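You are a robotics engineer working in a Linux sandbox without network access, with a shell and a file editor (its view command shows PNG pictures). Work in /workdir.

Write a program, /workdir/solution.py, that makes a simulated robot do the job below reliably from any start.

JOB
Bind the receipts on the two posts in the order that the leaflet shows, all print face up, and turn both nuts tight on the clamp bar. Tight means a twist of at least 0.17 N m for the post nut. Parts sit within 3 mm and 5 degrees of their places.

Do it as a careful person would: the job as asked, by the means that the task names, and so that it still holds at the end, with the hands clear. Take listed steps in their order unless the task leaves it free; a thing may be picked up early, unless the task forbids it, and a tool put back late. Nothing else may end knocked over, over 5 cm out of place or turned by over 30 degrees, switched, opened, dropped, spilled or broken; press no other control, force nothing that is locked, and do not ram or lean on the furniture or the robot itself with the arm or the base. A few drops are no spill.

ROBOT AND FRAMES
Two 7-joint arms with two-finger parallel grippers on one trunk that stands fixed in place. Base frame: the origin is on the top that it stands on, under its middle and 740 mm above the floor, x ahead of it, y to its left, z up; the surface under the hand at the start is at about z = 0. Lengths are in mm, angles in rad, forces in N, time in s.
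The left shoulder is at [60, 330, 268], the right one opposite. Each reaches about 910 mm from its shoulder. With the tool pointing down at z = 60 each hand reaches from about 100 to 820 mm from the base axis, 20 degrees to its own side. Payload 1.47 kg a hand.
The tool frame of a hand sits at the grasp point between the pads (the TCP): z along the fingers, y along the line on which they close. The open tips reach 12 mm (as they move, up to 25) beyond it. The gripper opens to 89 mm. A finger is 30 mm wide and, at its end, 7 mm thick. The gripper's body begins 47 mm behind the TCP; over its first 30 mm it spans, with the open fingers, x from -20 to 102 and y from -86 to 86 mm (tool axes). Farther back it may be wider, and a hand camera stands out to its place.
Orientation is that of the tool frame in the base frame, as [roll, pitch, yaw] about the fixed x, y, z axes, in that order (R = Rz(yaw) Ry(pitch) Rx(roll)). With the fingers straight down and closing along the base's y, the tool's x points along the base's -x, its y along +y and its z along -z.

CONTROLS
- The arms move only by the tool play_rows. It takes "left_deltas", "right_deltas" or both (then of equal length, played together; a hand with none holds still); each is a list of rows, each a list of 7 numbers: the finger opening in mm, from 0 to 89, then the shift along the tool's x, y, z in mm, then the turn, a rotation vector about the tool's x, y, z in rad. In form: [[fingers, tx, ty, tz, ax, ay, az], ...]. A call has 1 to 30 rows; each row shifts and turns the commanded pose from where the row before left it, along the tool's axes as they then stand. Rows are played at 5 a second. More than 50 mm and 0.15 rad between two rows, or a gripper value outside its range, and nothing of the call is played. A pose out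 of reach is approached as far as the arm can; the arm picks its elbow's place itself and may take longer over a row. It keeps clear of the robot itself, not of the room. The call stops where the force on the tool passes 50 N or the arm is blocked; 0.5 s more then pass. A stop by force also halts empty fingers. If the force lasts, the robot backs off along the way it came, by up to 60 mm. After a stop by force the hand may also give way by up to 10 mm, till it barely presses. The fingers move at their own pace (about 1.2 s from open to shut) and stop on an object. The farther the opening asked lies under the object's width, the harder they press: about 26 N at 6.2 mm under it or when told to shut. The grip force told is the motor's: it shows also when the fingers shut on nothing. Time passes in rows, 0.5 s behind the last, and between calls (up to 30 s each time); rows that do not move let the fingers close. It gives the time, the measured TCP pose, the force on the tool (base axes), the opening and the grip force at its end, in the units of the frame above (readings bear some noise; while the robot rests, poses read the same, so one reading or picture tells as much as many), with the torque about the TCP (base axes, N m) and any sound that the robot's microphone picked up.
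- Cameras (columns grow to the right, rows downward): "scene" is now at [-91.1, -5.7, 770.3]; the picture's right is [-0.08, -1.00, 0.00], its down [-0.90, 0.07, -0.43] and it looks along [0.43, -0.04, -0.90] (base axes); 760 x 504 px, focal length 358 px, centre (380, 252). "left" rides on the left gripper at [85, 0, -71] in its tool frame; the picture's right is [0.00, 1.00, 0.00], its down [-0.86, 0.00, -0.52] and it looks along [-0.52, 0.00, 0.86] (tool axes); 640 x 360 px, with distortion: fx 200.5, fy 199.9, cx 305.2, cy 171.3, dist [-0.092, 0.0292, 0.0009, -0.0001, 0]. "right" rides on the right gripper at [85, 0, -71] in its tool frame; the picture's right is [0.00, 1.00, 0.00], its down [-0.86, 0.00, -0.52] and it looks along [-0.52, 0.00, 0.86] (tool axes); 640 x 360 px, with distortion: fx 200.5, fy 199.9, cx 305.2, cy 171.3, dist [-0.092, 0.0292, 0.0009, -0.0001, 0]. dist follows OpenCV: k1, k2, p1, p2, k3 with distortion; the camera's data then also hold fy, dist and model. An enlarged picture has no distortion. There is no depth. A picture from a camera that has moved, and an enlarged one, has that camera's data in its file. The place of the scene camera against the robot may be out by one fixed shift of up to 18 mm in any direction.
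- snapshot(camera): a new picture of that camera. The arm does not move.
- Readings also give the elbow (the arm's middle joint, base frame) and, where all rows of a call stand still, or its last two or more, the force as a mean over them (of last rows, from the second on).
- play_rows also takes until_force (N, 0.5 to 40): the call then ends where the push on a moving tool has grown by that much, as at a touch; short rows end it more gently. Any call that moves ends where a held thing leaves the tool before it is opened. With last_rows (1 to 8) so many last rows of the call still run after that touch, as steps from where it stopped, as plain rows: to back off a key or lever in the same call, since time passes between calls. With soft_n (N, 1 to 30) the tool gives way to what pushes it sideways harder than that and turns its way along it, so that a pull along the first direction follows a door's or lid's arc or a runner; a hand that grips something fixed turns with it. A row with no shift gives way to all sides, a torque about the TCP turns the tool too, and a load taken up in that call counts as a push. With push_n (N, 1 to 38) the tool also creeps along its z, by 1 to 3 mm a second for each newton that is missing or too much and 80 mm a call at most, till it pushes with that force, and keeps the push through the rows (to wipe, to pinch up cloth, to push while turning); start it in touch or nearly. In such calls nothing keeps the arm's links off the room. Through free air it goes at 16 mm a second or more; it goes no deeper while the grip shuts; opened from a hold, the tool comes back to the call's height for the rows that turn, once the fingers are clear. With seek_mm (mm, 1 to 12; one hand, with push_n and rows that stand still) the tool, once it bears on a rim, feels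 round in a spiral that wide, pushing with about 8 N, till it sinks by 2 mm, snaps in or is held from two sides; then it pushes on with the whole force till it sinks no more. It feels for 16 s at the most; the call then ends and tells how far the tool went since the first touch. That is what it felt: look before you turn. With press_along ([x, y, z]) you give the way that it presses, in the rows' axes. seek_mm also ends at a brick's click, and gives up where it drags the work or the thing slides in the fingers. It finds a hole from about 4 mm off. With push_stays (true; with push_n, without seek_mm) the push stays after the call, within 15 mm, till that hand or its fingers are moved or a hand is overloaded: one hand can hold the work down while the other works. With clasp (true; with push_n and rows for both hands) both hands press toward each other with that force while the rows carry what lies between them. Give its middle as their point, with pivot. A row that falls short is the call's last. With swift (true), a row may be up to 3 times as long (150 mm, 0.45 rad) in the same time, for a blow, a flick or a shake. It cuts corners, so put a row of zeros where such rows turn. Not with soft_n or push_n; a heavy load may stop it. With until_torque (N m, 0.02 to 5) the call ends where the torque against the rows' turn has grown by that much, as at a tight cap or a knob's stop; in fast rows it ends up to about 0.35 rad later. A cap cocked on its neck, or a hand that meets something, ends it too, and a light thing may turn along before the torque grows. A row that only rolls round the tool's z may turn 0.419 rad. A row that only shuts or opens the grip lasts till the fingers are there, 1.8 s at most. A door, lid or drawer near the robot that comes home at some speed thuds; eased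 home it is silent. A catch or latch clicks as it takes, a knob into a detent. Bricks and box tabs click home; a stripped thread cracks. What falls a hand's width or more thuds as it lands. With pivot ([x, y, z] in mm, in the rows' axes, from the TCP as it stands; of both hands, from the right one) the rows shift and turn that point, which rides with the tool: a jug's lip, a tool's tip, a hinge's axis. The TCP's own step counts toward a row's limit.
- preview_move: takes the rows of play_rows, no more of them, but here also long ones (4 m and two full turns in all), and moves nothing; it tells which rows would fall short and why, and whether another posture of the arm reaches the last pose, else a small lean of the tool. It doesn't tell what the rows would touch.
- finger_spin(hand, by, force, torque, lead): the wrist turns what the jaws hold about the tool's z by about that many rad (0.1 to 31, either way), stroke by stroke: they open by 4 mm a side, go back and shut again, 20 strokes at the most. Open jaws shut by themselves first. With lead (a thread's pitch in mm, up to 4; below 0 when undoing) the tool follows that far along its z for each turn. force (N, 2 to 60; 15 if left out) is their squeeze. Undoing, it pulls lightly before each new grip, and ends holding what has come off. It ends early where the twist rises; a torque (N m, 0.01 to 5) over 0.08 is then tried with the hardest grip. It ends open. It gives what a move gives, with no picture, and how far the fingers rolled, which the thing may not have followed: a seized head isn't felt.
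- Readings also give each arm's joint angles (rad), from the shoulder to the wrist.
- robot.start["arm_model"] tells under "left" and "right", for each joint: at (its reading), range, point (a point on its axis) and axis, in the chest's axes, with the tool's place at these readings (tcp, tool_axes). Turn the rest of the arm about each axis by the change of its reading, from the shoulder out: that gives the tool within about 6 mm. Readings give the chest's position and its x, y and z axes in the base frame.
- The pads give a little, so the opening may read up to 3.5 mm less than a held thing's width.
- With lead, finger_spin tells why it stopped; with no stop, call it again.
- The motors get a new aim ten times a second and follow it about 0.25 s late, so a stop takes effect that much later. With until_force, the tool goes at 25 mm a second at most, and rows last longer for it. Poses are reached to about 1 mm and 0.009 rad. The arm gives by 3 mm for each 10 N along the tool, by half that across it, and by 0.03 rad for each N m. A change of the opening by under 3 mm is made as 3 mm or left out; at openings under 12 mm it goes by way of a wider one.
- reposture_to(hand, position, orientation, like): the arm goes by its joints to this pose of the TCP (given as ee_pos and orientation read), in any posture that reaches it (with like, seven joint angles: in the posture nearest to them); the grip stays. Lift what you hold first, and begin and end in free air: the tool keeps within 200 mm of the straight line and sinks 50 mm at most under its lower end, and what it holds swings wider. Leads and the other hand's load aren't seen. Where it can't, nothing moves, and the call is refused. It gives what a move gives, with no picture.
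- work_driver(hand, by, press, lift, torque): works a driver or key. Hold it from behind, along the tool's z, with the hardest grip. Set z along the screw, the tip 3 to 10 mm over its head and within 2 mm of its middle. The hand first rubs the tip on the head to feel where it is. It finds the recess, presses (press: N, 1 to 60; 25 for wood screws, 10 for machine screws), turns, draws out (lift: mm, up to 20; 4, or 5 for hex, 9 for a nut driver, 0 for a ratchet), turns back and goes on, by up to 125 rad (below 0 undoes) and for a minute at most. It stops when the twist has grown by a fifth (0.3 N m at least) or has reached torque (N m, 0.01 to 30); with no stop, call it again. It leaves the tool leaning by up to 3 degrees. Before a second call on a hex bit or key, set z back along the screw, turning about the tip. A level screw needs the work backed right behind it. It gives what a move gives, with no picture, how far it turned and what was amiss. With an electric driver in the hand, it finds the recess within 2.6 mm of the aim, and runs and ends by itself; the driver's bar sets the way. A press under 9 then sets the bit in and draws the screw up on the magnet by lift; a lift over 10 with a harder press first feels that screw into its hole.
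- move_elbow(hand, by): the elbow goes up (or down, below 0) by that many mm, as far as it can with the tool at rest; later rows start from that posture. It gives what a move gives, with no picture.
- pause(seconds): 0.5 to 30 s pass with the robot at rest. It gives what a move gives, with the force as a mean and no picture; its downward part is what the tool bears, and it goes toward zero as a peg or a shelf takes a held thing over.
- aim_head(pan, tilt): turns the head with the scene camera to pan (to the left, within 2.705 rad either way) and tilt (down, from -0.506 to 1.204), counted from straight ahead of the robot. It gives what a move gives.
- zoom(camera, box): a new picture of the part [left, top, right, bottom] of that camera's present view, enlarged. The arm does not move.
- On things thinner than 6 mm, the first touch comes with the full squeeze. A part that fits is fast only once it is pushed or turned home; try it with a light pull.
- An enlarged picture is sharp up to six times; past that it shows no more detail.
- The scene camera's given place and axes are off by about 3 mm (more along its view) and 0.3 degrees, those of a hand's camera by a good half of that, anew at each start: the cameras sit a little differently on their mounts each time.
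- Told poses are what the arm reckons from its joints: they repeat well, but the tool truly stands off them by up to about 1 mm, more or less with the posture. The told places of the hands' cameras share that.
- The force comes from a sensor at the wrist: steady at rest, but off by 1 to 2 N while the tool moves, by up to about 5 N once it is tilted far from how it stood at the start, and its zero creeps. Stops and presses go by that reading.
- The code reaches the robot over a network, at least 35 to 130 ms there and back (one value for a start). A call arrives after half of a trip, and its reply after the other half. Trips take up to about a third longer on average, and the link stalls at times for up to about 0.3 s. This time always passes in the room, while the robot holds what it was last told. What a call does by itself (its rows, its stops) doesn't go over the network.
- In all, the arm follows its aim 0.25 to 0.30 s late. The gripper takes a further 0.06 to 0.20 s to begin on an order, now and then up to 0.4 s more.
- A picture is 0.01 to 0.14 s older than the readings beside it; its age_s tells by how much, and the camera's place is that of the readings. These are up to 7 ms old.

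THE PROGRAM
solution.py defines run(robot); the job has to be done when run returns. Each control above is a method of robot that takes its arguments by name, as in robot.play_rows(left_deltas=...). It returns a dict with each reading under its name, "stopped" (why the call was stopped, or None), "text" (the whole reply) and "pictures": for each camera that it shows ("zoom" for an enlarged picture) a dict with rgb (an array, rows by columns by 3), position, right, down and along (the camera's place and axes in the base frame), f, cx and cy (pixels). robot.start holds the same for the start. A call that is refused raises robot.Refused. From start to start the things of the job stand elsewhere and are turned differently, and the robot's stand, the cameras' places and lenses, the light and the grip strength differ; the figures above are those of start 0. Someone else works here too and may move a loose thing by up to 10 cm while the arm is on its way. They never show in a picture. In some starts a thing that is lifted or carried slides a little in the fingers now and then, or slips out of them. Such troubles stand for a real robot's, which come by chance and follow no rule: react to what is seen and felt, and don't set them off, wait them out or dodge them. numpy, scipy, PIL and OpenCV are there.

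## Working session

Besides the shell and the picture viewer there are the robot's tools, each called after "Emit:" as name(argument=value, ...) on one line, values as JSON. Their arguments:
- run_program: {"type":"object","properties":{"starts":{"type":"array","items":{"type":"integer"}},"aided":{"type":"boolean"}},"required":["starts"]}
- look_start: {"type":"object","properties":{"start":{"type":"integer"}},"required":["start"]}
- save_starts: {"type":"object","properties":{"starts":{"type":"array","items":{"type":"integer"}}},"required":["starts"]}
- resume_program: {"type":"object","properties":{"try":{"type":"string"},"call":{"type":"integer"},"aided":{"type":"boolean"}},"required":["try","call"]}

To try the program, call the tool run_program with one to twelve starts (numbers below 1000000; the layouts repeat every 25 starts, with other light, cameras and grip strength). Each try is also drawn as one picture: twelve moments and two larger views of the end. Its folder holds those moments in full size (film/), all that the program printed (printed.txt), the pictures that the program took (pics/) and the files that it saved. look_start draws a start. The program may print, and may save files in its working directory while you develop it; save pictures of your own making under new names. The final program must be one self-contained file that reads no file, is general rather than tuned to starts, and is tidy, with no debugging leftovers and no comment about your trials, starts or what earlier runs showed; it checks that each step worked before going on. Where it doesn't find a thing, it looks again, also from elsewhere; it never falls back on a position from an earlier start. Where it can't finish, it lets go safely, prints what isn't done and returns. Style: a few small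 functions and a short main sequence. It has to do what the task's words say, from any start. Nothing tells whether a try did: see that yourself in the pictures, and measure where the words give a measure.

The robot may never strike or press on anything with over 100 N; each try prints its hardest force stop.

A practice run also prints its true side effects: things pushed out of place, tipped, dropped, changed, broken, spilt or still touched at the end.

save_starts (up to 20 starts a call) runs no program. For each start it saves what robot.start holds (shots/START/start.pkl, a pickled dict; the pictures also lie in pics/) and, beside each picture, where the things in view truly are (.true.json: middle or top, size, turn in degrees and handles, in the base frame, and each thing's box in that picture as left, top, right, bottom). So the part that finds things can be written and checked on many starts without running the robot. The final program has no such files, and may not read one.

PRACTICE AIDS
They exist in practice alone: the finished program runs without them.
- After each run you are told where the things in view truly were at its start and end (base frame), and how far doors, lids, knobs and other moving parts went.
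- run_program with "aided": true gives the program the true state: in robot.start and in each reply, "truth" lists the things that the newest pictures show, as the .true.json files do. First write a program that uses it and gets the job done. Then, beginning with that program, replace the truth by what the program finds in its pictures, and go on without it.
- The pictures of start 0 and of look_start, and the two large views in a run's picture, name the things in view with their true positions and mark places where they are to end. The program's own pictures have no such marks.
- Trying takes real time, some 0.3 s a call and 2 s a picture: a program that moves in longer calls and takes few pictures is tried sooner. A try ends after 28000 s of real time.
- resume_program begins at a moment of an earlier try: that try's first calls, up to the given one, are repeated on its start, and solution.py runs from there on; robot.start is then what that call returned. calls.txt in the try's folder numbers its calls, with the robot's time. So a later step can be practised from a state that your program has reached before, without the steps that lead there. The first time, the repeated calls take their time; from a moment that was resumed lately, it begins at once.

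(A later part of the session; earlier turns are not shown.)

```bash
cd /workdir && python dev/s.py '026*' | cut -c1-700 | awk '!seen[$0]++' | head -90
```

```text
026_start0 |cov |whi L59 P1 |red [!#129 reach] |yel(MISS#129 s34.5 w65) <lean0.25l> |yel |gre L29 P-0 |pin |ora L33 P33 S-3 |blu |pur L2 P2 |cov L4 P1 |cla L4 P1 
   Setback: no hand reaches the nut  (after #467)
   Setback: no hand reaches the nut  (after #528)
   Setback: no hand reaches the nut  (after #589)
   Setback: no hand reaches the nut  (after #650)
   Setback: no hand reaches the nut  (after #711)
   Setback: no hand reaches the nut  (after #772)
   Not done: no hand reaches the nut. Still to do: nut, nut, the last tightening.
   end: robot time 613, calls 807, cpu 49
026_start1 |cov |whi |red L62 P61 S42 P-0 |yel |gre |pin L34 P33 S0 <lean0.25l> |ora |blu L38 P18 S-1 |pur L20 P21 S-2 |cov L5 P5 S-1 |cla L22 P21 S1 |nut T41.3/0.26 |nut T39.2/0.27 
   end: robot time 845, calls 659, cpu 40
   Traceback (most recent call last):
     File "solution.py", line 1137, in run
       plain_run(Spy(robot))
       ~~~~~~~~~^^^^^^^^^^^^
     File "solution.py", line 1074, in run
       even_out(job)
       ~~~~~~~~^^^^^
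     File "solution.py", line 1041, in even_out
       if insist(job, tighten_again, seat) < 1.2:
          ~~~~~~^^^^^^^^^^^^^^^^^^^^^^^^^^
     File "solution.py", line 1055, in insist
       return step(job, *arguments)
     File "solution.py", line 1032, in tighten_again
       arm, _ = regrip(job, NUT, job.binder @ seat)
                ~~~~~~^^^^^^^^^^^^^^^^^^^^^^^^^^^^^
     File "solution.py", line 954, in regrip
       found = grasp_at(job, part, place, lambda arm, hold: [[hover(place @ hold)]] * (part != NUT or tilt_of(hold) < 0.1))
     File "solution.py", line 736, in grasp_at
       arm, grasp = choose(job, part, place, onward)
                    ~~~~~~^^^^^^^^^^^^^^^^^^^^^^^^^^
     File "solution.py", line 699, in choose
       above, paths = hover(place @ hold), onward(arm, hold)
                                           ~~~~~~^^^^^^^^^^^
     File "solution.py", line 954, in <lambda>
   TypeError: can't multiply sequence by non-int of type 'numpy.bool'
026_start2 [!#5 reach] |cov |whi |red L60 P60 S-4 |yel(MISS#124 s-0.1 w48) [!#133 reach] |yel(MISS#133 s44.2 w65) [!#139 reach] <lean0.45l> |yel |gre |pin <lean0.25r> |ora |blu L21 P15 S-0 |pur L2 P2 S-2 |cov L22 P22 S14 P14 S-4 |cla L4 P3 S0 |nut L6 P6 S-3 T39.4/0.23 
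   Setback: the nut does not lie in its seat  (after #613)
   end: robot time 808, calls 624, cpu 40
     File "solution.py", line 1073, in run
       insist(job, bind, NUT, job.seat(NUT, post))
       ~~~~~~^^^^^^^^^^^^^^^^^^^^^^^^^^^^^^^^^^^^^
     File "solution.py", line 972, in bind
       arm, hold = regrip(job, part, place)
                   ~~~~~~^^^^^^^^^^^^^^^^^^
026_start3 |cov <lean0.65l> |whi L60 P50 S39 P39 S0 [!#145 reach] |red 
   Setback: no hand reaches the red divider  (after #230)
   |red(MISS#406 s-0.1 w48) |red(MISS#416 s0.5 w48) |red(MISS#428 s-0.1 w48) |red(MISS#440 s-0.3 w45) |red(MISS#450 s-0.3 w48) 
   Setback: the red divider could not be gripped  (after #450)
   |red(MISS#558 s0.1 w48) |red(MISS#570 s0.2 w48) |red(MISS#580 s0.2 w48) |red(MISS#592 s-0.2 w48) |red(MISS#602 s-0.2 w48) 
   Setback: the red divider could not be gripped  (after #602)
   |red(MISS#710 s-0.2 w48) <lean0.25l> |red 
   Setback: no hand reaches the red divider  (after #742)
   <lean0.25r> |red 
   Setback: no hand reaches the red divider  (after #916)
   <lean0.25l> |red 
   Setback: no hand reaches the red divider  (after #1113)
   Not done: no hand reaches the red divider. Still to do: red divider, yellow wad, green divider, pink wad, orange divider, blue wad, purple divider, co
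   end: robot time 591, calls 1179, cpu 36
026_start4 |cov |whi |red L42 P41 S-2 |yel L47 P46 S-2 |gre L29 P29 S-3 |pin 
   Setback: the pink wad is not in the hand as it should be  (after #212)
   |pin <lean0.25r> |ora L15 P14 S-4 |blu L38 P18 S-1 |pur |cov 
   Setback: the cover is not in the hand as it should be  (after #408)
   Setback: the cover is not to be seen  (after #463)
   Setback: the cover is not to be seen  (after #520)
   Setback: the cover is not to be seen  (after #574)
   Setback: the cover is not to be seen  (after #628)
   Setback: the cover is not to be seen  (after #682)
   Not done: the cover is not to be seen. Still to do: cover, clamp bar, nut, nut, the last tightening.
   end: robot time 852, calls 685, cpu 105
026_start21 |cov(MISS#34 s-0.6 w51) |cov |whi L60 P60 S5 P5 S5 <lean0.25r> |red <lean0.65l> |yel |gre [!#318 reach] L56 [!#319 reach] P56 [!#320 reach] S56 [!#321 reach] P56 [!#322 reach] S56 [!#333 reach] L56 [!#334 reach] P56 [!#335 reach] S54 [!#336 reach] P54 [!#337 reach] S56 
   Setback: the right hand cannot get there with what it holds  (after #337)
   <lean0.25r> |gre |pin L33 P33 S0 |ora [!#503 reach] L45 [!#504 reach] P45 [!#505 reach] S44 [!#506 reach] P44 [!#507 reach] S44 [!#518 reach] L45 [!#519 reach] P45 [!#520 reach] S43 [!#521 reach] P43 [!#522 reach] S43 [!#533 reach] L45 [!#534 reach] P45 [!#535 reach] S43 [!#536 reach] P43 [!#537 reach] S43 [!#548 reach] L45 [!#549 reach] P45 [!#550 reach] S42 [!#551 reach] P42 [!#552 reach] S42 [!#563 reach] L43 [!#564 reach] P43 [!#565 reach] S43 [!#566 reach] P43 [!#567 reach] S43 [!#578 reach] L42 [!#579 reach] P43 [!#580 reach] S41 [!#581 reach] P41 [!#582 reach] S40 
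   Setback: the orange divider does not go onto the posts  (after #582)
   |ora [!#640 reach] L39 [!#641 reach] P39 [!#642 reach] S39 [!#643 reach] P39 [!#644 reach] S39 [!#655 reach] L41 [!#656 reach] P41 [!#657 reach] S40 [!#658 reach] P40 [!#659 reach] S40 [!#670 reach] L43 [!#671 reach] P43 [!#672 reach] S41 [!#673 reach] P41 [!#674 reach] S40 [!#685 reach] L44 [!#686 reach] P44 [!#687 reach] S39 [!#688 reach] P42 [!#689 STOP] S58 [!#701 reach] L39 [!#702 reach] P39 [!#703 reach] S39 [!#704 reach] P39 [!#705 reach] S39 [!#717 reach] L38 [!#718 reach] P38 [!#719 reach] S37 [!#720 reach] P37 [!#721 reach] S37 
   Setback: the orange divider does not go onto the posts  (after #722)
   |ora [!#779 reach] L41 [!#780 reach] P41 [!#781 reach] S40 [!#782 reach] P40 [!#783 reach] S40 [!#794 reach] L43 [!#795 reach] P43 [!#796 reach] S40 [!#797 reach] P40 [!#798 reach] S40 [!#809 reach] L43 [!#810 reach] P43 [!#811 reach] S42 [!#812 reach] P42 [!#813 reach] S42 [!#824 reach] L42 [!#825 reach] P42 [!#826 reach] S40 [!#827 reach] P40 [!#828 reach] S40 [!#840 reach] L41 [!#841 reach] P41 [!#842 reach] S41 [!#843 reach] P41 [!#844 reach] S41 [!#856 reach] L38 [!#857 reach] P38 [!#858 reach] S38 [!#859 reach] P38 [!#860 reach] S38 
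   Setback: the orange divider does not go onto the posts  (after #861)
   |ora [!#918 reach] L39 [!#919 reach] P39 [!#920 reach] S38 [!#921 reach] P38 [!#922 reach] S38 [!#933 reach] L43 [!#934 reach] P43 [!#935 reach] S41 [!#936 reach] P41 [!#937 reach] S41 [!#949 reach] L38 [!#950 reach] P38 [!#951 reach] S37 [!#952 reach] P37 [!#953 reach] S37 [!#965 reach] L42 [!#966 reach] P42 [!#967 reach] S39 [!#968 reach] P39 [!#969 reach] S39 [!#981 reach] L41 [!#982 reach] P41 [!#983 reach] S41 [!#984 reach] P41 [!#985 reach] S41 [!#997 reach] L40 [!#998 reach] P40 [!#999 reach] S39 [!#1000 reach] P39 [!#1001 reach] S39 
   Setback: the orange divider does not go onto the posts  (after #1002)
   |ora [!#1059 reach] L40 [!#1060 reach] P40 [!#1061 reach] S39 [!#1062 reach] P39 [!#1063 reach] S39 [!#1075 reach] L42 [!#1076 reach] P42 [!#1077 reach] S40 [!#1078 reach] P40 [!#1079 reach] S40 [!#1091 reach] L40 [!#1092 reach] P40 [!#1093 reach] S39 [!#1094 reach] P39 [!#1095 reach] S39 [!#1107 reach] L40 [!#1108 reach] P40 [!#1109 reach] S38 [!#1110 reach] P38 [!#1111 reach] S37 [!#1123 reach] L39 [!#1124 reach] P39 [!#1125 reach] S37 [!#1126 reach] P37 [!#1127 reach] S37 [!#1139 reach] L41 [!#1140 reach] P41 [!#1141 reach] S40 [!#1142 reach] P40 [!#1143 reach] S40 
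   Setback: the orange divider does not go onto the posts  (after #1144)
   |ora [!#1201 reach] L40 [!#1202 reach] P40 [!#1203 reach] S39 [!#1204 reach] P39 [!#1205 reach] S39 [!#1216 reach] L43 [!#1217 reach] P43 [!#1218 reach] S41 [!#1219 reach] P41 [!#1220 reach] S41 [!#1231 reach] L41 [!#1232 reach] P41 [!#1233 reach] S39 [!#1234 reach] P39 [!#1235 reach] S39 [!#1246 reach] L42 [!#1247 reach] P42 [!#1248 reach] S40 [!#1249 reach] P40 [!#1250 reach] S40 [!#1262 reach] L40 [!#1263 reach] P40 [!#1264 reach] S38 [!#1265 reach] P38 [!#1266 reach] S38 [!#1278 reach] L42 [!#1279 reach] P42 [!#1280 reach] S40 [!#1281 reach] P40 [!#1282 reach] S40 
   Setback: the orange divider does not go onto the posts  (after #1283)
   Not done: the orange divider does not go onto the posts. Still to do: orange divider, blue wad, purple divider, cover, clamp bar, nut, nut, the last t
```

View /workdir/start0/pics/000_scene.png

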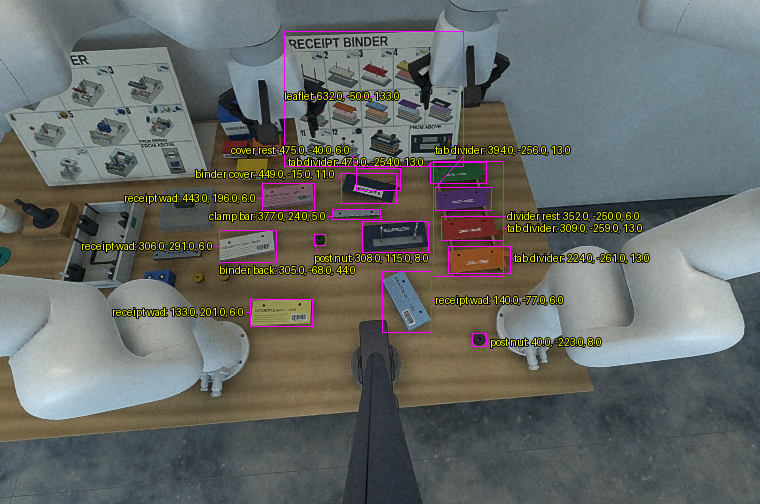

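```bash
cd /workdir && ls runs/026_start21 runs/026_start21/film | head -40; sed -n '/#31[0-9] /p;/#32[0-2] /p' runs/026_start21/printed.txt | cut -c1-420; grep -E '#68[89] ' runs/026_start21/printed.txt | cut -c1-500; tail -25 runs/026_start21/printed.txt | cut -c1-200 | tail -4
```

```text
runs/026_start21:
calls.txt
film
film.png
log.pkl
pics
printed.txt
solution.py

runs/026_start21/film:
00_0s.png
01_44s.png
02_97s.png
03_175s.png
04_279s.png
05_438s.png
06_696s.png
07_867s.png
08_1082s.png
09_1345s.png
10_1674s.png
11_1993s.png
 283 #312 in hand [0.96 0.91] [0.3 0.3 -0.1 y-0.1 t0.2] 62
 283 #313 examine yellow wad ['1.00 [215.8 -314.0 34.2 y-69.4 t0.0]', '1.00 [215.9 -314.1 34.4 y-69.5 t0.4]'] 63
 283 #314 posts [1.  0.9] [218.5 -318.6 10.0 y-69.5 t0.1] 64
 286 #316 in hand [0.94 0.97] [-0.1 -0.1 0.3 y0.1 t0.2] 65
 288 #318   ! right [224.5 -336.7 114.7 y-69.6 t0.1] w 54.80 F [-0.2, -0.1, 0.0]  ["right hand out of reach, approached as far as the arm can: row 1 (row 1: the arm would meet the robot's body; short by 4.0 mm and 0.0 rad)"]
 288 #318 sink [0.53 0.61]
 288 #318 lower: left 55.81
 288 #319   ! right [224.6 -336.8 114.9 y-69.5 t0.1] w 54.80 F [-0.2, -0.1, 0.0]  ["right hand out of reach, approached as far as the arm can: row 1 (row 1: the arm would meet the robot's body; short by 4.0 mm and 0.0 rad)"]
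 288 #319 pushed: left 56.01
 301 #320   ! right [224.6 -336.8 114.9 y-69.5 t0.1] w 54.80 F [-0.2, -0.1, 0.1]  ["right hand out of reach, approached as far as the arm can: row 1, 2, 3 (row 1: the arm would meet the robot's body; short by 0.0 mm and 0.0 rad)"]
 301 #320 sought: left 56.01
 302 #321   ! right [224.6 -336.8 114.9 y-69.5 t0.1] w 54.80 F [-0.2, -0.1, 0.0]  ["right hand out of reach, approached as far as the arm can: row 1 (row 1: the arm would meet the robot's body; short by 4.0 mm and 0.0 rad)"]
 302 #321 pushed: left 56.01
 315 #322   ! right [224.6 -336.8 114.8 y-69.5 t0.1] w 54.80 F [-0.3, -0.2, 0.0]  ["right hand out of reach, approached as far as the arm can: row 1, 2, 3 (row 1: the arm would meet the robot's body; short by 0.0 mm and 0.0 rad)"]
 315 #322 sought: left 55.91
 869 #688   ! right [229.7 -333.4 114.7 y-69.1 t0.8] w 54.80 F [-0.5, -0.2, -0.4]  ["right hand out of reach, approached as far as the arm can: row 1 (row 1: the arm would meet the robot's body; short by 4.0 mm and 0.0 rad)"]
 869 #688 pushed: left 42.30
 871 #689   ! right [249.5 -315.5 130.6 y-69.4 t9.4] w 54.80 F [-0.6, 0.4, 0.1] stopped in row 3 (right hand): the arm was blocked; the commanded pose is now the measured ['stops so far: 1']
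 871 #689 sought: left 58.20
1988 #1288   ! right [83.4 -562.6 150.0 y-87.8 t0.4] w 64.00 F [0.3, -0.1, 0.0]  ['stops so far: 1']
1989 #1289   ! right [83.4 -562.7 150.0 y-87.8 t0.4] w 73.90 F [0.3, -0.1, 0.1]  ['stops so far: 1']
1992 #1290   ! right [199.2 -520.1 299.4 y0.1 t0.1] w 73.90 F [0.3, 0.0, 0.1]  ['stops so far: 1']
end: robot time 1993, calls 1291, cpu 92
```

```bash
cd /workdir && grep -nE '#(39[0-9]|40[0-9]|41[0-9]) ' runs/026_start4/printed.txt | cut -c1-260; echo; grep -nE '#(20[0-9]|21[0-9]) ' runs/026_start4/printed.txt | cut -c1-260; python dev/s.py '026_start24' | cut -c1-600 | head -12
```

```text
175: 496 #390 examine cover ['0.97 [361.9 315.4 -2.4 y179.8 t0.1]', '0.97 [361.1 314.8 -1.0 y179.8 t0.5]'] 96
176: 496 #392 choose left [3.14 0.   0.  ]
177: 500 #394 examine cover ['0.81 [356.7 310.1 2.3 y179.7 t0.0]', '0.81 [356.7 310.1 2.4 y179.7 t0.4]'] 97
178: 506 #396   ! left [356.8 310.0 19.2 y-0.2 t0.0] w 66.90 F [0.0, -0.7, 1.5] stopped in row 3 (left hand): the force on the tool changed by as much as was asked; the c []
179: 509 #398 take cover [356.7 310.1 20.9 y-0.3 t0.0] short 0.43 [ 0.44 -0.22 -0.65] width 56.60
180: 515 #404 in hand [0.9  0.75 0.98] [0.1 0.2 0.1 y-0.3 t0.3] 98
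181: 515 #405 examine purple divider ['0.99 [306.1 -51.9 63.0 y-95.1 t0.0]', '0.99 [306.1 -51.9 63.1 y-95.1 t0.1]'] 99
182: 515 #406 posts [0.86 0.81] [305.9 -58.3 9.1 y-95.3 t0.0] 100
183: 518 #407   ! left [306.5 -51.5 123.1 y85.0 t0.2] w 47.90 F [0.3, 0.1, -0.3] stopped in row 5 (left hand): the held thing left the tool; the commanded pose is now the  []
184: 518 #408 in hand [0.1  0.25 0.26] [-3.8 -1.1 3.6 y-1.6 t5.0] 101
186: 525 #413 survey purple divider 102
187: 525 #414 survey purple divider 103
188: 529 #416 survey purple divider 104
189: 532 #418 survey purple divider 105

93: 261 #200 choose left [0 0 0]
94: 266 #202 examine pink wad ['1.00 [477.5 102.3 11.9 y-86.7 t0.0]', '1.00 [477.5 102.3 12.0 y-86.7 t0.2]'] 50
95: 274 #206 take pink wad [477.5 102.3 23.9 y-86.7 t0.0] short -2.25 [-1.16 -0.61  0.8 ] width 55.50
96: 280 #212 in hand [0.43 0.17] [7.4 1.9 -2.1 y0.9 t0.7] 51
026_start24 |cov |whi |red |yel L45 P-0 |gre |pin L31 P-0 
   Setback: the orange divider is not to be seen  (after #243)
   Setback: the orange divider is not to be seen  (after #265)
   |ora <lean0.25r> |blu 
   Setback: the blue wad slipped out  (after #343)
   [!#366 reach] |blu(MISS#366 s83.4 w65) <lean0.25r> |blu |pur L14 |cov L3 P0 |cla(MISS#544 s-0.3 w9) |cla |nut L7 P0 T36.7/0.31 |nut T43.4/0.23 
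   end: robot time 1068, calls 891, cpu 56
   Traceback (most recent call last):
```

View /workdir/runs/026_start4/film.png

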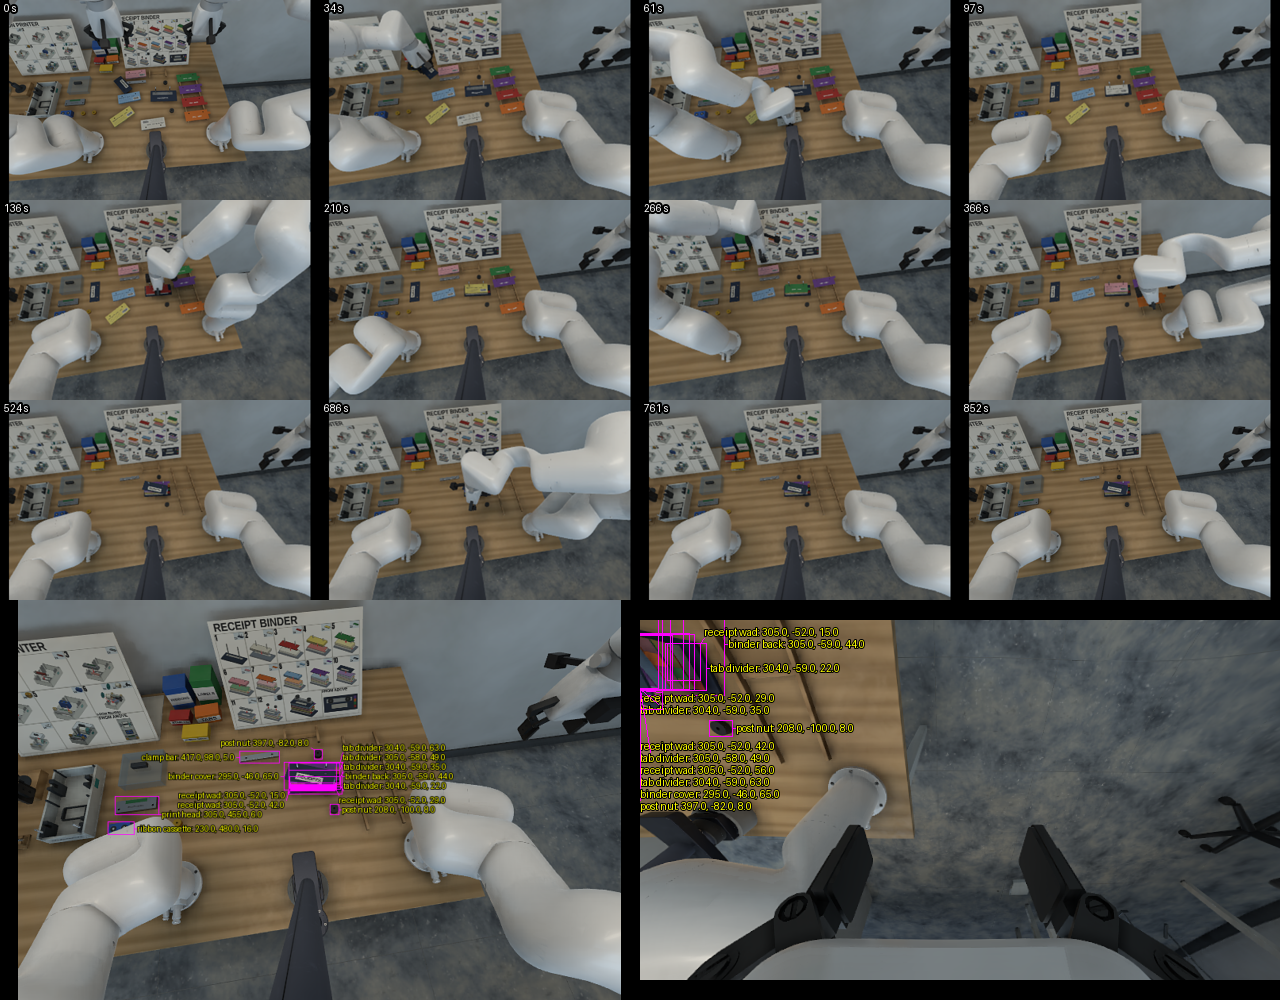

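```bash
cd /workdir && f=runs/026_start24/printed.txt; awk '/#22[0-9] |#23[0-9] |#24[0-9] |#33[0-9] |#34[0-9] |#36[0-9] /' $f | cut -c1-230; echo; awk '/#4[0-5][0-9] /' $f | grep -E 'pur|lower|sink|on posts|!' | cut -c1-200
```

```text
 256 #221   ! right [327.7 -266.8 99.9 y-179.7 t0.5] w 54.90 F [-0.2, 0.8, -0.3] stopped in row 2 (right hand): the force on the tool changed by as much as was asked; the  []
 256 #221 sink [0.4  0.23 0.8  0.37 0.18 0.1  0.41]
 256 #221 lower: left 31.13
 258 #222 pushed: left -0.07
 262 #227 examine pink wad ['1.00 [327.3 -267.4 48.0 y0.1 t1.3]', '1.00 [327.3 -267.4 48.0 y0.1 t1.3]'] 55
 262 #228 examine pink wad ['1.00 [327.3 -267.4 48.4 y0.2 t1.5]', '1.00 [327.3 -267.4 48.4 y0.2 t1.5]'] 56
 262 #229 posts [0.94 0.77] [334.0 -267.5 9.2 y0.2 t0.1] 57
 262 #229 on posts pink wad [-0.8 0.2 0.2 y-0.1 t1.5]
 270 #232 survey orange divider 58
 270 #233 survey orange divider 59
 274 #235 survey orange divider 60
 276 #237 survey orange divider 61
 285 #241 survey orange divider 62
 288 #243 survey orange divider 63
 292 #247 survey pink wad 64
 292 #248 examine pink wad ['1.00 [329.2 -265.0 40.5 y0.5 t0.0]', '1.00 [329.3 -265.1 40.4 y0.5 t0.1]'] 65
 372 #336 choose right [3.14 0.   0.25]
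 378 #338 examine blue wad ['1.00 [95.2 -169.1 12.1 y147.1 t0.0]', '1.00 [95.2 -169.1 12.1 y147.1 t0.5]'] 90
 389 #342 take blue wad [90.6 -166.1 27.2 y-32.9 t14.3] short -0.69 [ 0.01  0.1  -0.77] width 54.90
 390 #343   ! right [85.9 -162.5 51.1 y-32.8 t14.3] w 47.70 F [0.0, 1.6, 0.5] stopped in row 4 (right hand): the held thing left the tool; the commanded pose is now the []
 399 #348 survey orange divider 91
 399 #349 examine orange divider ['0.96 [327.1 -264.0 45.5 y0.3 t0.1]', '0.96 [326.9 -263.9 45.8 y0.2 t0.4]'] 92
 406 #362 choose right [ 0 20  0]
 413 #364 examine blue wad ['1.00 [90.9 -166.4 11.6 y147.6 t0.0]', '1.00 [90.9 -166.4 11.7 y147.6 t0.2]'] 96
 415 #366   ! right [74.8 -155.2 105.0 y147.6 t0.1] w 64.80 F [-0.2, 0.8, 0.6]  ["right hand out of reach, approached as far as the arm can: row 1 (row 1: the arm would meet the robot's body; short by 40.0 mm and 0.0 rad)"]
 415 #366 take blue wad [74.0 -155.7 23.7 y147.6 t0.0] short 83.39 [ -0.28   0.86 -81.34] width 64.80

 461 #412 sink [0.43 0.29 0.56 0.53 0.67 0.4  0.39 0.11 0.46 0.34]
 461 #412 lower: left -0.60
 465 #419 on posts blue wad [0.1 0.1 0.1 y-0.1 t1.0]
 473 #422 survey purple divider 105
 473 #423 examine purple divider ['0.69 [354.1 -472.8 8.1 y-92.7 t0.2]', '0.66 [354.4 -473.1 7.5 y-92.9 t0.6]'] 106
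 478 #427 examine purple divider ['1.00 [352.6 -472.8 13.9 y-92.9 t0.1]', '1.00 [352.6 -472.8 14.1 y-92.9 t0.6]'] 107
 487 #431 take purple divider [352.6 -472.8 29.9 y-92.9 t0.1] short -0.53 [-0.14  0.28 -0.12] width 54.90
 499 #445   ! right [328.4 -266.3 103.3 y0.5 t0.7] w 45.60 F [-0.1, 1.0, 0.4] stopped in row 2 (right hand): the held thing left the tool; the commanded pose is now the []
 499 #445 sink [0.5  0.79 0.4  0.8 ]
 499 #445 lower: left 14.24
 503 #450 examine purple divider ['0.99 [327.9 -265.6 62.6 y0.3 t0.1]', '0.99 [327.9 -265.6 62.8 y0.3 t0.3]'] 112
 503 #451 examine purple divider ['1.00 [327.6 -265.9 62.8 y0.3 t0.1]', '1.00 [327.6 -265.9 62.8 y0.3 t0.1]'] 113
 503 #452 on posts purple divider [0.3 0.4 -0.8 y0.1 t0.1]
```

```bash
cd /workdir && f=runs/026_start24/printed.txt; grep -n 'take nut' $f | cut -c1-100; n=$(grep -n 'take nut' $f | tail -1 | cut -d: -f1); tail -n +$n $f | head -90 | cut -c1-170
```

```text
259: 664 #615 take nut [315.9 -160.9 30.2 y44.0 t0.0] short -0.55 [ 0.19 -0.02 -0.05] width 24.50
329: 861 #750 take nut [377.4 -150.6 30.2 y44.2 t0.0] short -0.64 [-0.13 -0.29 -0.06] width 24.50
 861 #750 take nut [377.4 -150.6 30.2 y44.2 t0.0] short -0.64 [-0.13 -0.29 -0.06] width 24.50
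 867 #760 in hand [0.94 1.  ] [0.2 0.3 0.4 y-0.0 t0.1] 190
 867 #761 examine cover ['1.00 [326.0 -266.2 64.9 y-0.4 t0.1]', '1.00 [326.0 -266.2 64.9 y-0.4 t0.1]'] 191
 867 #762 posts [1.   0.92] [332.6 -266.0 9.0 y-0.7 t0.1] 192
 869 #764 in hand [0.91 1.  ] [0.3 0.3 0.6 y-0.0 t0.0] 193
 874 #769 sink [0.4  0.12 0.25 0.4  0.25]
 874 #769 lower: left 0.60
 878 #771   turn [367.9 -250.6 109.3 y-144.2 t0.6] w 23.90 twist 0.02 wrist 2.53 turned 2.33 5
 890 #776   turn [365.3 -252.5 103.5 y-137.2 t0.4] w 23.60 twist 0.02 wrist 2.44 turned 6.66 5
 901 #781   turn [365.8 -251.9 106.4 y-135.7 t0.3] w 23.20 twist 0.01 wrist 2.41 turned 11.06 5
 912 #786   turn [365.6 -251.1 104.4 y-134.4 t0.5] w 23.20 twist 0.02 wrist 2.41 turned 15.46 5
 923 #791   turn [366.0 -250.8 104.1 y-135.1 t0.2] w 23.20 twist 0.01 wrist 2.41 turned 19.89 5
 935 #796   turn [366.6 -250.6 104.7 y-134.7 t0.1] w 23.20 twist 0.00 wrist 2.40 turned 24.30 5
 948 #801   turn [366.6 -251.3 104.4 y-134.9 t0.1] w 23.20 twist 0.02 wrist 2.40 turned 28.72 5
 960 #806   turn [365.8 -252.2 103.6 y-134.8 t0.3] w 23.20 twist 0.04 wrist 2.41 turned 33.14 5
 970 #811   ! right [367.9 -250.9 104.9 y36.8 t0.2] w 23.20 F [0.6, -0.2, 1.0] stopped in row 5 (right hand): the torque grew by the amount asked; the commanded pose is  
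 970 #811   turn [367.9 -250.9 104.9 y36.8 t0.2] w 23.20 twist -0.03 wrist -0.40 turned 34.76 0
 971 #812   turn [368.1 -251.2 104.9 y25.3 t0.2] w 23.20 twist 0.05 wrist -0.21 turned 34.95 1
 972 #813   turn [368.4 -251.5 104.6 y14.0 t0.1] w 23.20 twist 0.05 wrist -0.02 turned 35.13 2
 974 #814   turn [368.4 -251.8 104.6 y2.6 t0.2] w 23.20 twist 0.06 wrist 0.16 turned 35.32 0
 975 #815   turn [368.4 -251.7 104.7 y-8.9 t0.3] w 23.20 twist 0.06 wrist 0.36 turned 35.52 0
 976 #816   turn [368.4 -252.1 104.8 y-20.4 t0.2] w 23.20 twist 0.06 wrist 0.55 turned 35.70 0
 977 #817   turn [368.4 -252.1 104.8 y-31.9 t0.3] w 23.20 twist 0.08 wrist 0.74 turned 35.89 0
 978 #818   turn [368.2 -252.3 104.8 y-43.4 t0.2] w 23.20 twist 0.06 wrist 0.92 turned 36.08 0
 980 #819   turn [367.3 -251.6 104.5 y-54.7 t0.1] w 23.20 twist 0.08 wrist 1.10 turned 36.26 0
 981 #820   turn [367.1 -251.1 104.4 y-66.0 t0.2] w 23.20 twist 0.10 wrist 1.29 turned 36.45 0
 982 #821   turn [366.8 -251.2 104.4 y-77.6 t0.2] w 23.20 twist 0.12 wrist 1.48 turned 36.63 0
 983 #822   turn [366.5 -251.3 104.4 y-89.0 t0.3] w 23.20 twist 0.11 wrist 1.67 turned 36.83 0
 984 #823   turn [367.1 -250.5 104.2 y-100.8 t0.1] w 23.20 twist 0.09 wrist 1.86 turned 37.01 0
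 986 #824   turn [367.5 -250.3 104.3 y-111.7 t0.1] w 23.20 twist 0.10 wrist 2.04 turned 37.19 0
 987 #825   turn [368.9 -250.7 104.2 y-123.5 t0.4] w 23.20 twist 0.09 wrist 2.23 turned 37.38 0
 988 #826   turn [368.6 -250.4 104.1 y-134.8 t0.4] w 23.20 twist 0.14 wrist 2.41 turned 37.57 0
 996 #831   turn [368.5 -250.5 107.8 y123.8 t0.4] w 23.20 twist 0.13 wrist -1.82 turned 37.75 0
 997 #832   turn [368.7 -250.4 107.7 y112.3 t0.4] w 23.20 twist 0.14 wrist -1.63 turned 37.94 0
 998 #833   turn [369.1 -250.2 107.5 y100.8 t0.5] w 23.20 twist 0.18 wrist -1.45 turned 38.13 0
 999 #834   turn [369.4 -250.1 107.4 y89.5 t0.6] w 23.60 twist 0.12 wrist -1.26 turned 38.31 0
1000 #835   turn [369.6 -250.4 107.2 y77.9 t0.8] w 23.60 twist 0.12 wrist -1.07 turned 38.50 0
1002 #836   turn [370.0 -250.3 107.1 y66.7 t1.0] w 23.90 twist 0.14 wrist -0.88 turned 38.69 0
1003 #837   turn [370.2 -250.9 106.2 y55.2 t0.8] w 24.80 twist 0.10 wrist -0.69 turned 38.88 0
1004 #838   turn [370.4 -251.1 105.2 y43.4 t0.8] w 24.80 twist 0.04 wrist -0.50 turned 39.07 1
1005 #839   turn [370.1 -251.6 104.5 y31.8 t0.9] w 23.60 twist -0.03 wrist -0.31 turned 39.26 2
1006 #840   turn [370.8 -251.6 104.1 y20.7 t0.8] w 23.20 twist 0.15 wrist -0.13 turned 39.44 0
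1008 #841   turn [370.9 -251.8 104.1 y9.0 t0.8] w 23.60 twist 0.17 wrist 0.07 turned 39.64 0
1009 #842   turn [370.0 -252.2 103.5 y-2.4 t0.5] w 24.50 twist 0.14 wrist 0.26 turned 39.83 0
1016 #847   turn [367.3 -250.4 106.4 y121.1 t0.3] w 24.80 twist 0.12 wrist -1.78 turned 40.01 0
1017 #848   turn [368.1 -250.3 105.6 y109.6 t0.6] w 24.80 twist 0.07 wrist -1.58 turned 40.21 0
1018 #849   turn [368.8 -249.9 104.7 y98.0 t0.4] w 23.60 twist -0.02 wrist -1.40 turned 40.39 1
1019 #850   turn [369.5 -249.2 104.5 y86.9 t0.8] w 23.60 twist 0.17 wrist -1.22 turned 40.58 0
1020 #851   turn [370.2 -249.3 103.8 y75.4 t0.9] w 24.50 twist 0.16 wrist -1.02 turned 40.77 0
1022 #852   turn [370.7 -249.9 102.9 y63.7 t0.9] w 24.80 twist 0.12 wrist -0.83 turned 40.96 0
1028 #857   turn [366.6 -251.8 104.4 y142.2 t0.4] w 24.50 twist 0.02 wrist -2.12 turned 41.15 1
1030 #858   turn [367.0 -251.5 103.6 y130.7 t0.5] w 23.20 twist 0.08 wrist -1.93 turned 41.34 0
1035 #863   turn [366.9 -250.5 106.6 y119.4 t0.2] w 23.90 twist 0.14 wrist -1.75 turned 41.53 0
1037 #864   turn [367.7 -250.2 105.7 y108.3 t0.4] w 24.80 twist 0.13 wrist -1.57 turned 41.71 0
1038 #865   turn [368.3 -249.5 105.0 y96.3 t0.5] w 24.80 twist 0.08 wrist -1.37 turned 41.91 0
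1039 #866   turn [369.5 -249.8 104.1 y84.9 t0.7] w 23.90 twist -0.02 wrist -1.18 turned 42.10 1
1040 #867   turn [369.8 -250.8 103.6 y73.6 t0.6] w 23.60 twist 0.18 wrist -1.00 turned 42.28 0
1047 #872   turn [366.2 -252.3 105.2 y152.2 t0.5] w 24.80 twist 0.13 wrist -2.28 turned 42.47 0
1048 #873   turn [366.3 -252.0 104.6 y140.5 t0.5] w 24.80 twist 0.05 wrist -2.09 turned 42.66 1
1049 #874   turn [366.3 -251.9 103.6 y129.1 t0.3] w 24.50 twist -0.04 wrist -1.91 turned 42.84 2
1056 #879   turn [368.1 -252.7 107.4 y162.5 t0.1] w 23.60 twist 0.09 wrist -2.46 turned 43.02 0
1057 #880   turn [368.4 -252.2 107.4 y151.4 t0.0] w 23.60 twist 0.13 wrist -2.28 turned 43.21 0
1058 #881   turn [367.8 -251.9 106.0 y140.1 t0.1] w 24.80 twist 0.23 wrist -2.09 turned 43.39 0
1065 #885 resync [-3.1 -0.8 4.3 y0.4 t0.2]
1065 #886 examine cover ['0.94 [325.1 -256.9 65.5 y-18.0 t0.1]', '0.92 [325.2 -257.2 66.1 y-18.2 t0.6]'] 194
1065 #887 examine nut ['0.88 [368.5 -255.1 90.9 y-17.5 t0.0]', '0.88 [368.5 -254.8 90.7 y-18.0 t0.0]'] 195
1065 #888 posts [1.] [331.2 -258.5 8.9 y-18.0 t0.0] 196
1065 #888 on posts nut [0.4 -0.7 0.1 y0.4 t0.0]
1068 #891 examine cover ['0.96 [325.3 -257.0 65.4 y-18.0 t0.0]', '0.96 [325.3 -256.9 65.4 y-18.0 t0.0]'] 197
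end: robot time 1068, calls 891, cpu 56
Traceback (most recent call last):
  File "solution.py", line 1137, in run
    plain_run(Spy(robot))
    ~~~~~~~~~^^^^^^^^^^^^
  File "solution.py", line 1074, in run
    even_out(job)
    ~~~~~~~~^^^^^
  File "solution.py", line 1041, in even_out
    if insist(job, tighten_again, seat) < 1.2:
       ~~~~~~^^^^^^^^^^^^^^^^^^^^^^^^^^
  File "solution.py", line 1055, in insist
    return step(job, *arguments)
  File "solution.py", line 1032, in tighten_again
    arm, _ = regrip(job, NUT, job.binder @ seat)
             ~~~~~~^^^^^^^^^^^^^^^^^^^^^^^^^^^^^
  File "solution.py", line 954, in regrip
```

```bash
cd /workdir && grep -l finger_spin runs/*/solution.py; grep -h finger_spin runs/*/calls.txt | head -20 | cut -c1-200; for r in $(grep -l finger_spin runs/*/solution.py | cut -d/ -f2); do echo == $r; tail -22 runs/$r/printed.txt | cut -c1-330; done | head -90
```

```text
runs/017_start0/solution.py
runs/018_start0/solution.py
357 546.3 s finger_spin
359 608.3 s finger_spin
361 655.7 s finger_spin
363 676.9 s finger_spin
357 546.3 s finger_spin
359 608.3 s finger_spin
357 546.3 s finger_spin
359 608.3 s finger_spin
357 546.3 s finger_spin
359 608.3 s finger_spin
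357 546.3 s finger_spin
359 608.3 s finger_spin
357 546.3 s finger_spin
359 608.3 s finger_spin
== 017_start0
  456 [289.0 -74.6 91.5 y-89.1 t0.4] w 18.00 F [-1.6, 0.7, 5.8] T [0.12, 0.04, 0.03] | None | ["left joints allow a turn about the tool's z of: [3.316, -3.665]", 'the left tool went since the first touch: [0.2, 0.8, -3.7]']
  460 binder ['1.00 [303.8 -68.8 9.5 y90.3 t0.0]', '1.00 [303.8 -68.8 9.5 y90.3 t0.0]'] 0
  460 seated 1.00 [0.1 -0.7 0.3 y0.1 t0.7] 1
  464 examine nut ['0.55 [307.1 113.8 16.0 y-0.2 t0.0]'] 2
  469 take nut [307.1 113.8 29.2 y0.0 t0.0] short 2.54 width 34.80
  478 in hand 0.00 [0.4 3.2 0.0 y-0.0 t0.0] 3
end: robot time 478, calls 22, cpu 1
Traceback (most recent call last):
  File "solution.py", line 827, in run
    plain_run(Spy(robot))
    ~~~~~~~~~^^^^^^^^^^^^
  File "solution.py", line 775, in run
    hold = line_up(job, arm, NUT, seat, hold, 0)
  File "solution.py", line 686, in line_up
    hold = in_hand(arm, part, hold)
  File "solution.py", line 619, in in_hand
    raise Setback("the %s is not in the hand as it should be" % part.name)
<run_path>.Setback: the nut is not in the hand as it should be
== 018_start0
  456 [287.3 -75.5 91.6 y-89.8 t0.1] w 18.00 F [0.0, 4.5, 6.8] T [0.04, -0.02, 0.11] | None | ["left joints allow a turn about the tool's z of: [3.316, -3.491]", 'the left tool went since the first touch: [-1.5, 0.0, -3.7]']
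  460 binder ['0.99 [302.8 -69.1 9.0 y90.0 t0.0]', '0.99 [302.8 -69.1 9.0 y90.0 t0.0]'] 0
  460 seated 1.00 [-0.7 0.3 1.0 y0.2 t0.9] 1
  465 examine nut ['0.90 [307.9 113.8 16.1 y-0.9 t0.0]'] 2
  472 take nut [307.9 113.8 29.2 y0.0 t0.0] short 0.65 width 24.80
  479 in hand 0.73 [0.9 -0.2 1.5 y-0.0 t0.1] 3
  479 binder ['0.78 [302.1 -68.6 8.8 y90.1 t0.0]', '0.78 [302.1 -68.6 8.8 y90.1 t0.0]'] 4
  481 above, off by [-0.35  0.66 -0.47]
  483 stop stopped in row 6 (left hand): the force on the tool changed by as much as was asked; the commanded pose now lies on the row's line, as far along as the tool got [287.3 -33.8 108.4] [-0.1, -0.1, 0.5] [0.02, 0.0, 0.01]
  483 nut bottom at 80.73
  546 [287.2 -34.7 105.3 y149.6 t0.3] w 38.00 F [-0.3, 0.0, 0.0] T [0.0, -0.04, 0.0] | None | ['fingers rolled: 17.802', 'strokes: 7']
  608 [287.8 -34.0 103.3 y149.1 t0.8] w 38.00 F [-0.3, 0.0, 0.2] T [0.01, -0.04, 0.01] | None | ['fingers rolled: 15.708', 'strokes: 6']
  656 [288.9 -33.8 100.9 y-176.3 t0.2] w 37.20 F [-0.2, -0.2, 0.3] T [0.03, -0.02, 0.0] | the twist at the wrist rose to the torque asked for | ['fingers rolled: 4.904', 'strokes: 6', 'stopped: the twist at the wrist rose to the torque asked for']
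  677 [289.6 -33.7 100.7 y-19.3 t0.4] w 35.20 F [-0.1, -0.1, 0.1] T [0.0, 0.0, 0.01] | the twist at the wrist rose to the torque asked for | ['fingers rolled: 0.279', 'strokes: 2', 'stopped: the twist at the wrist rose to the torque asked for']
end: robot time 678, calls 36, cpu 1
```

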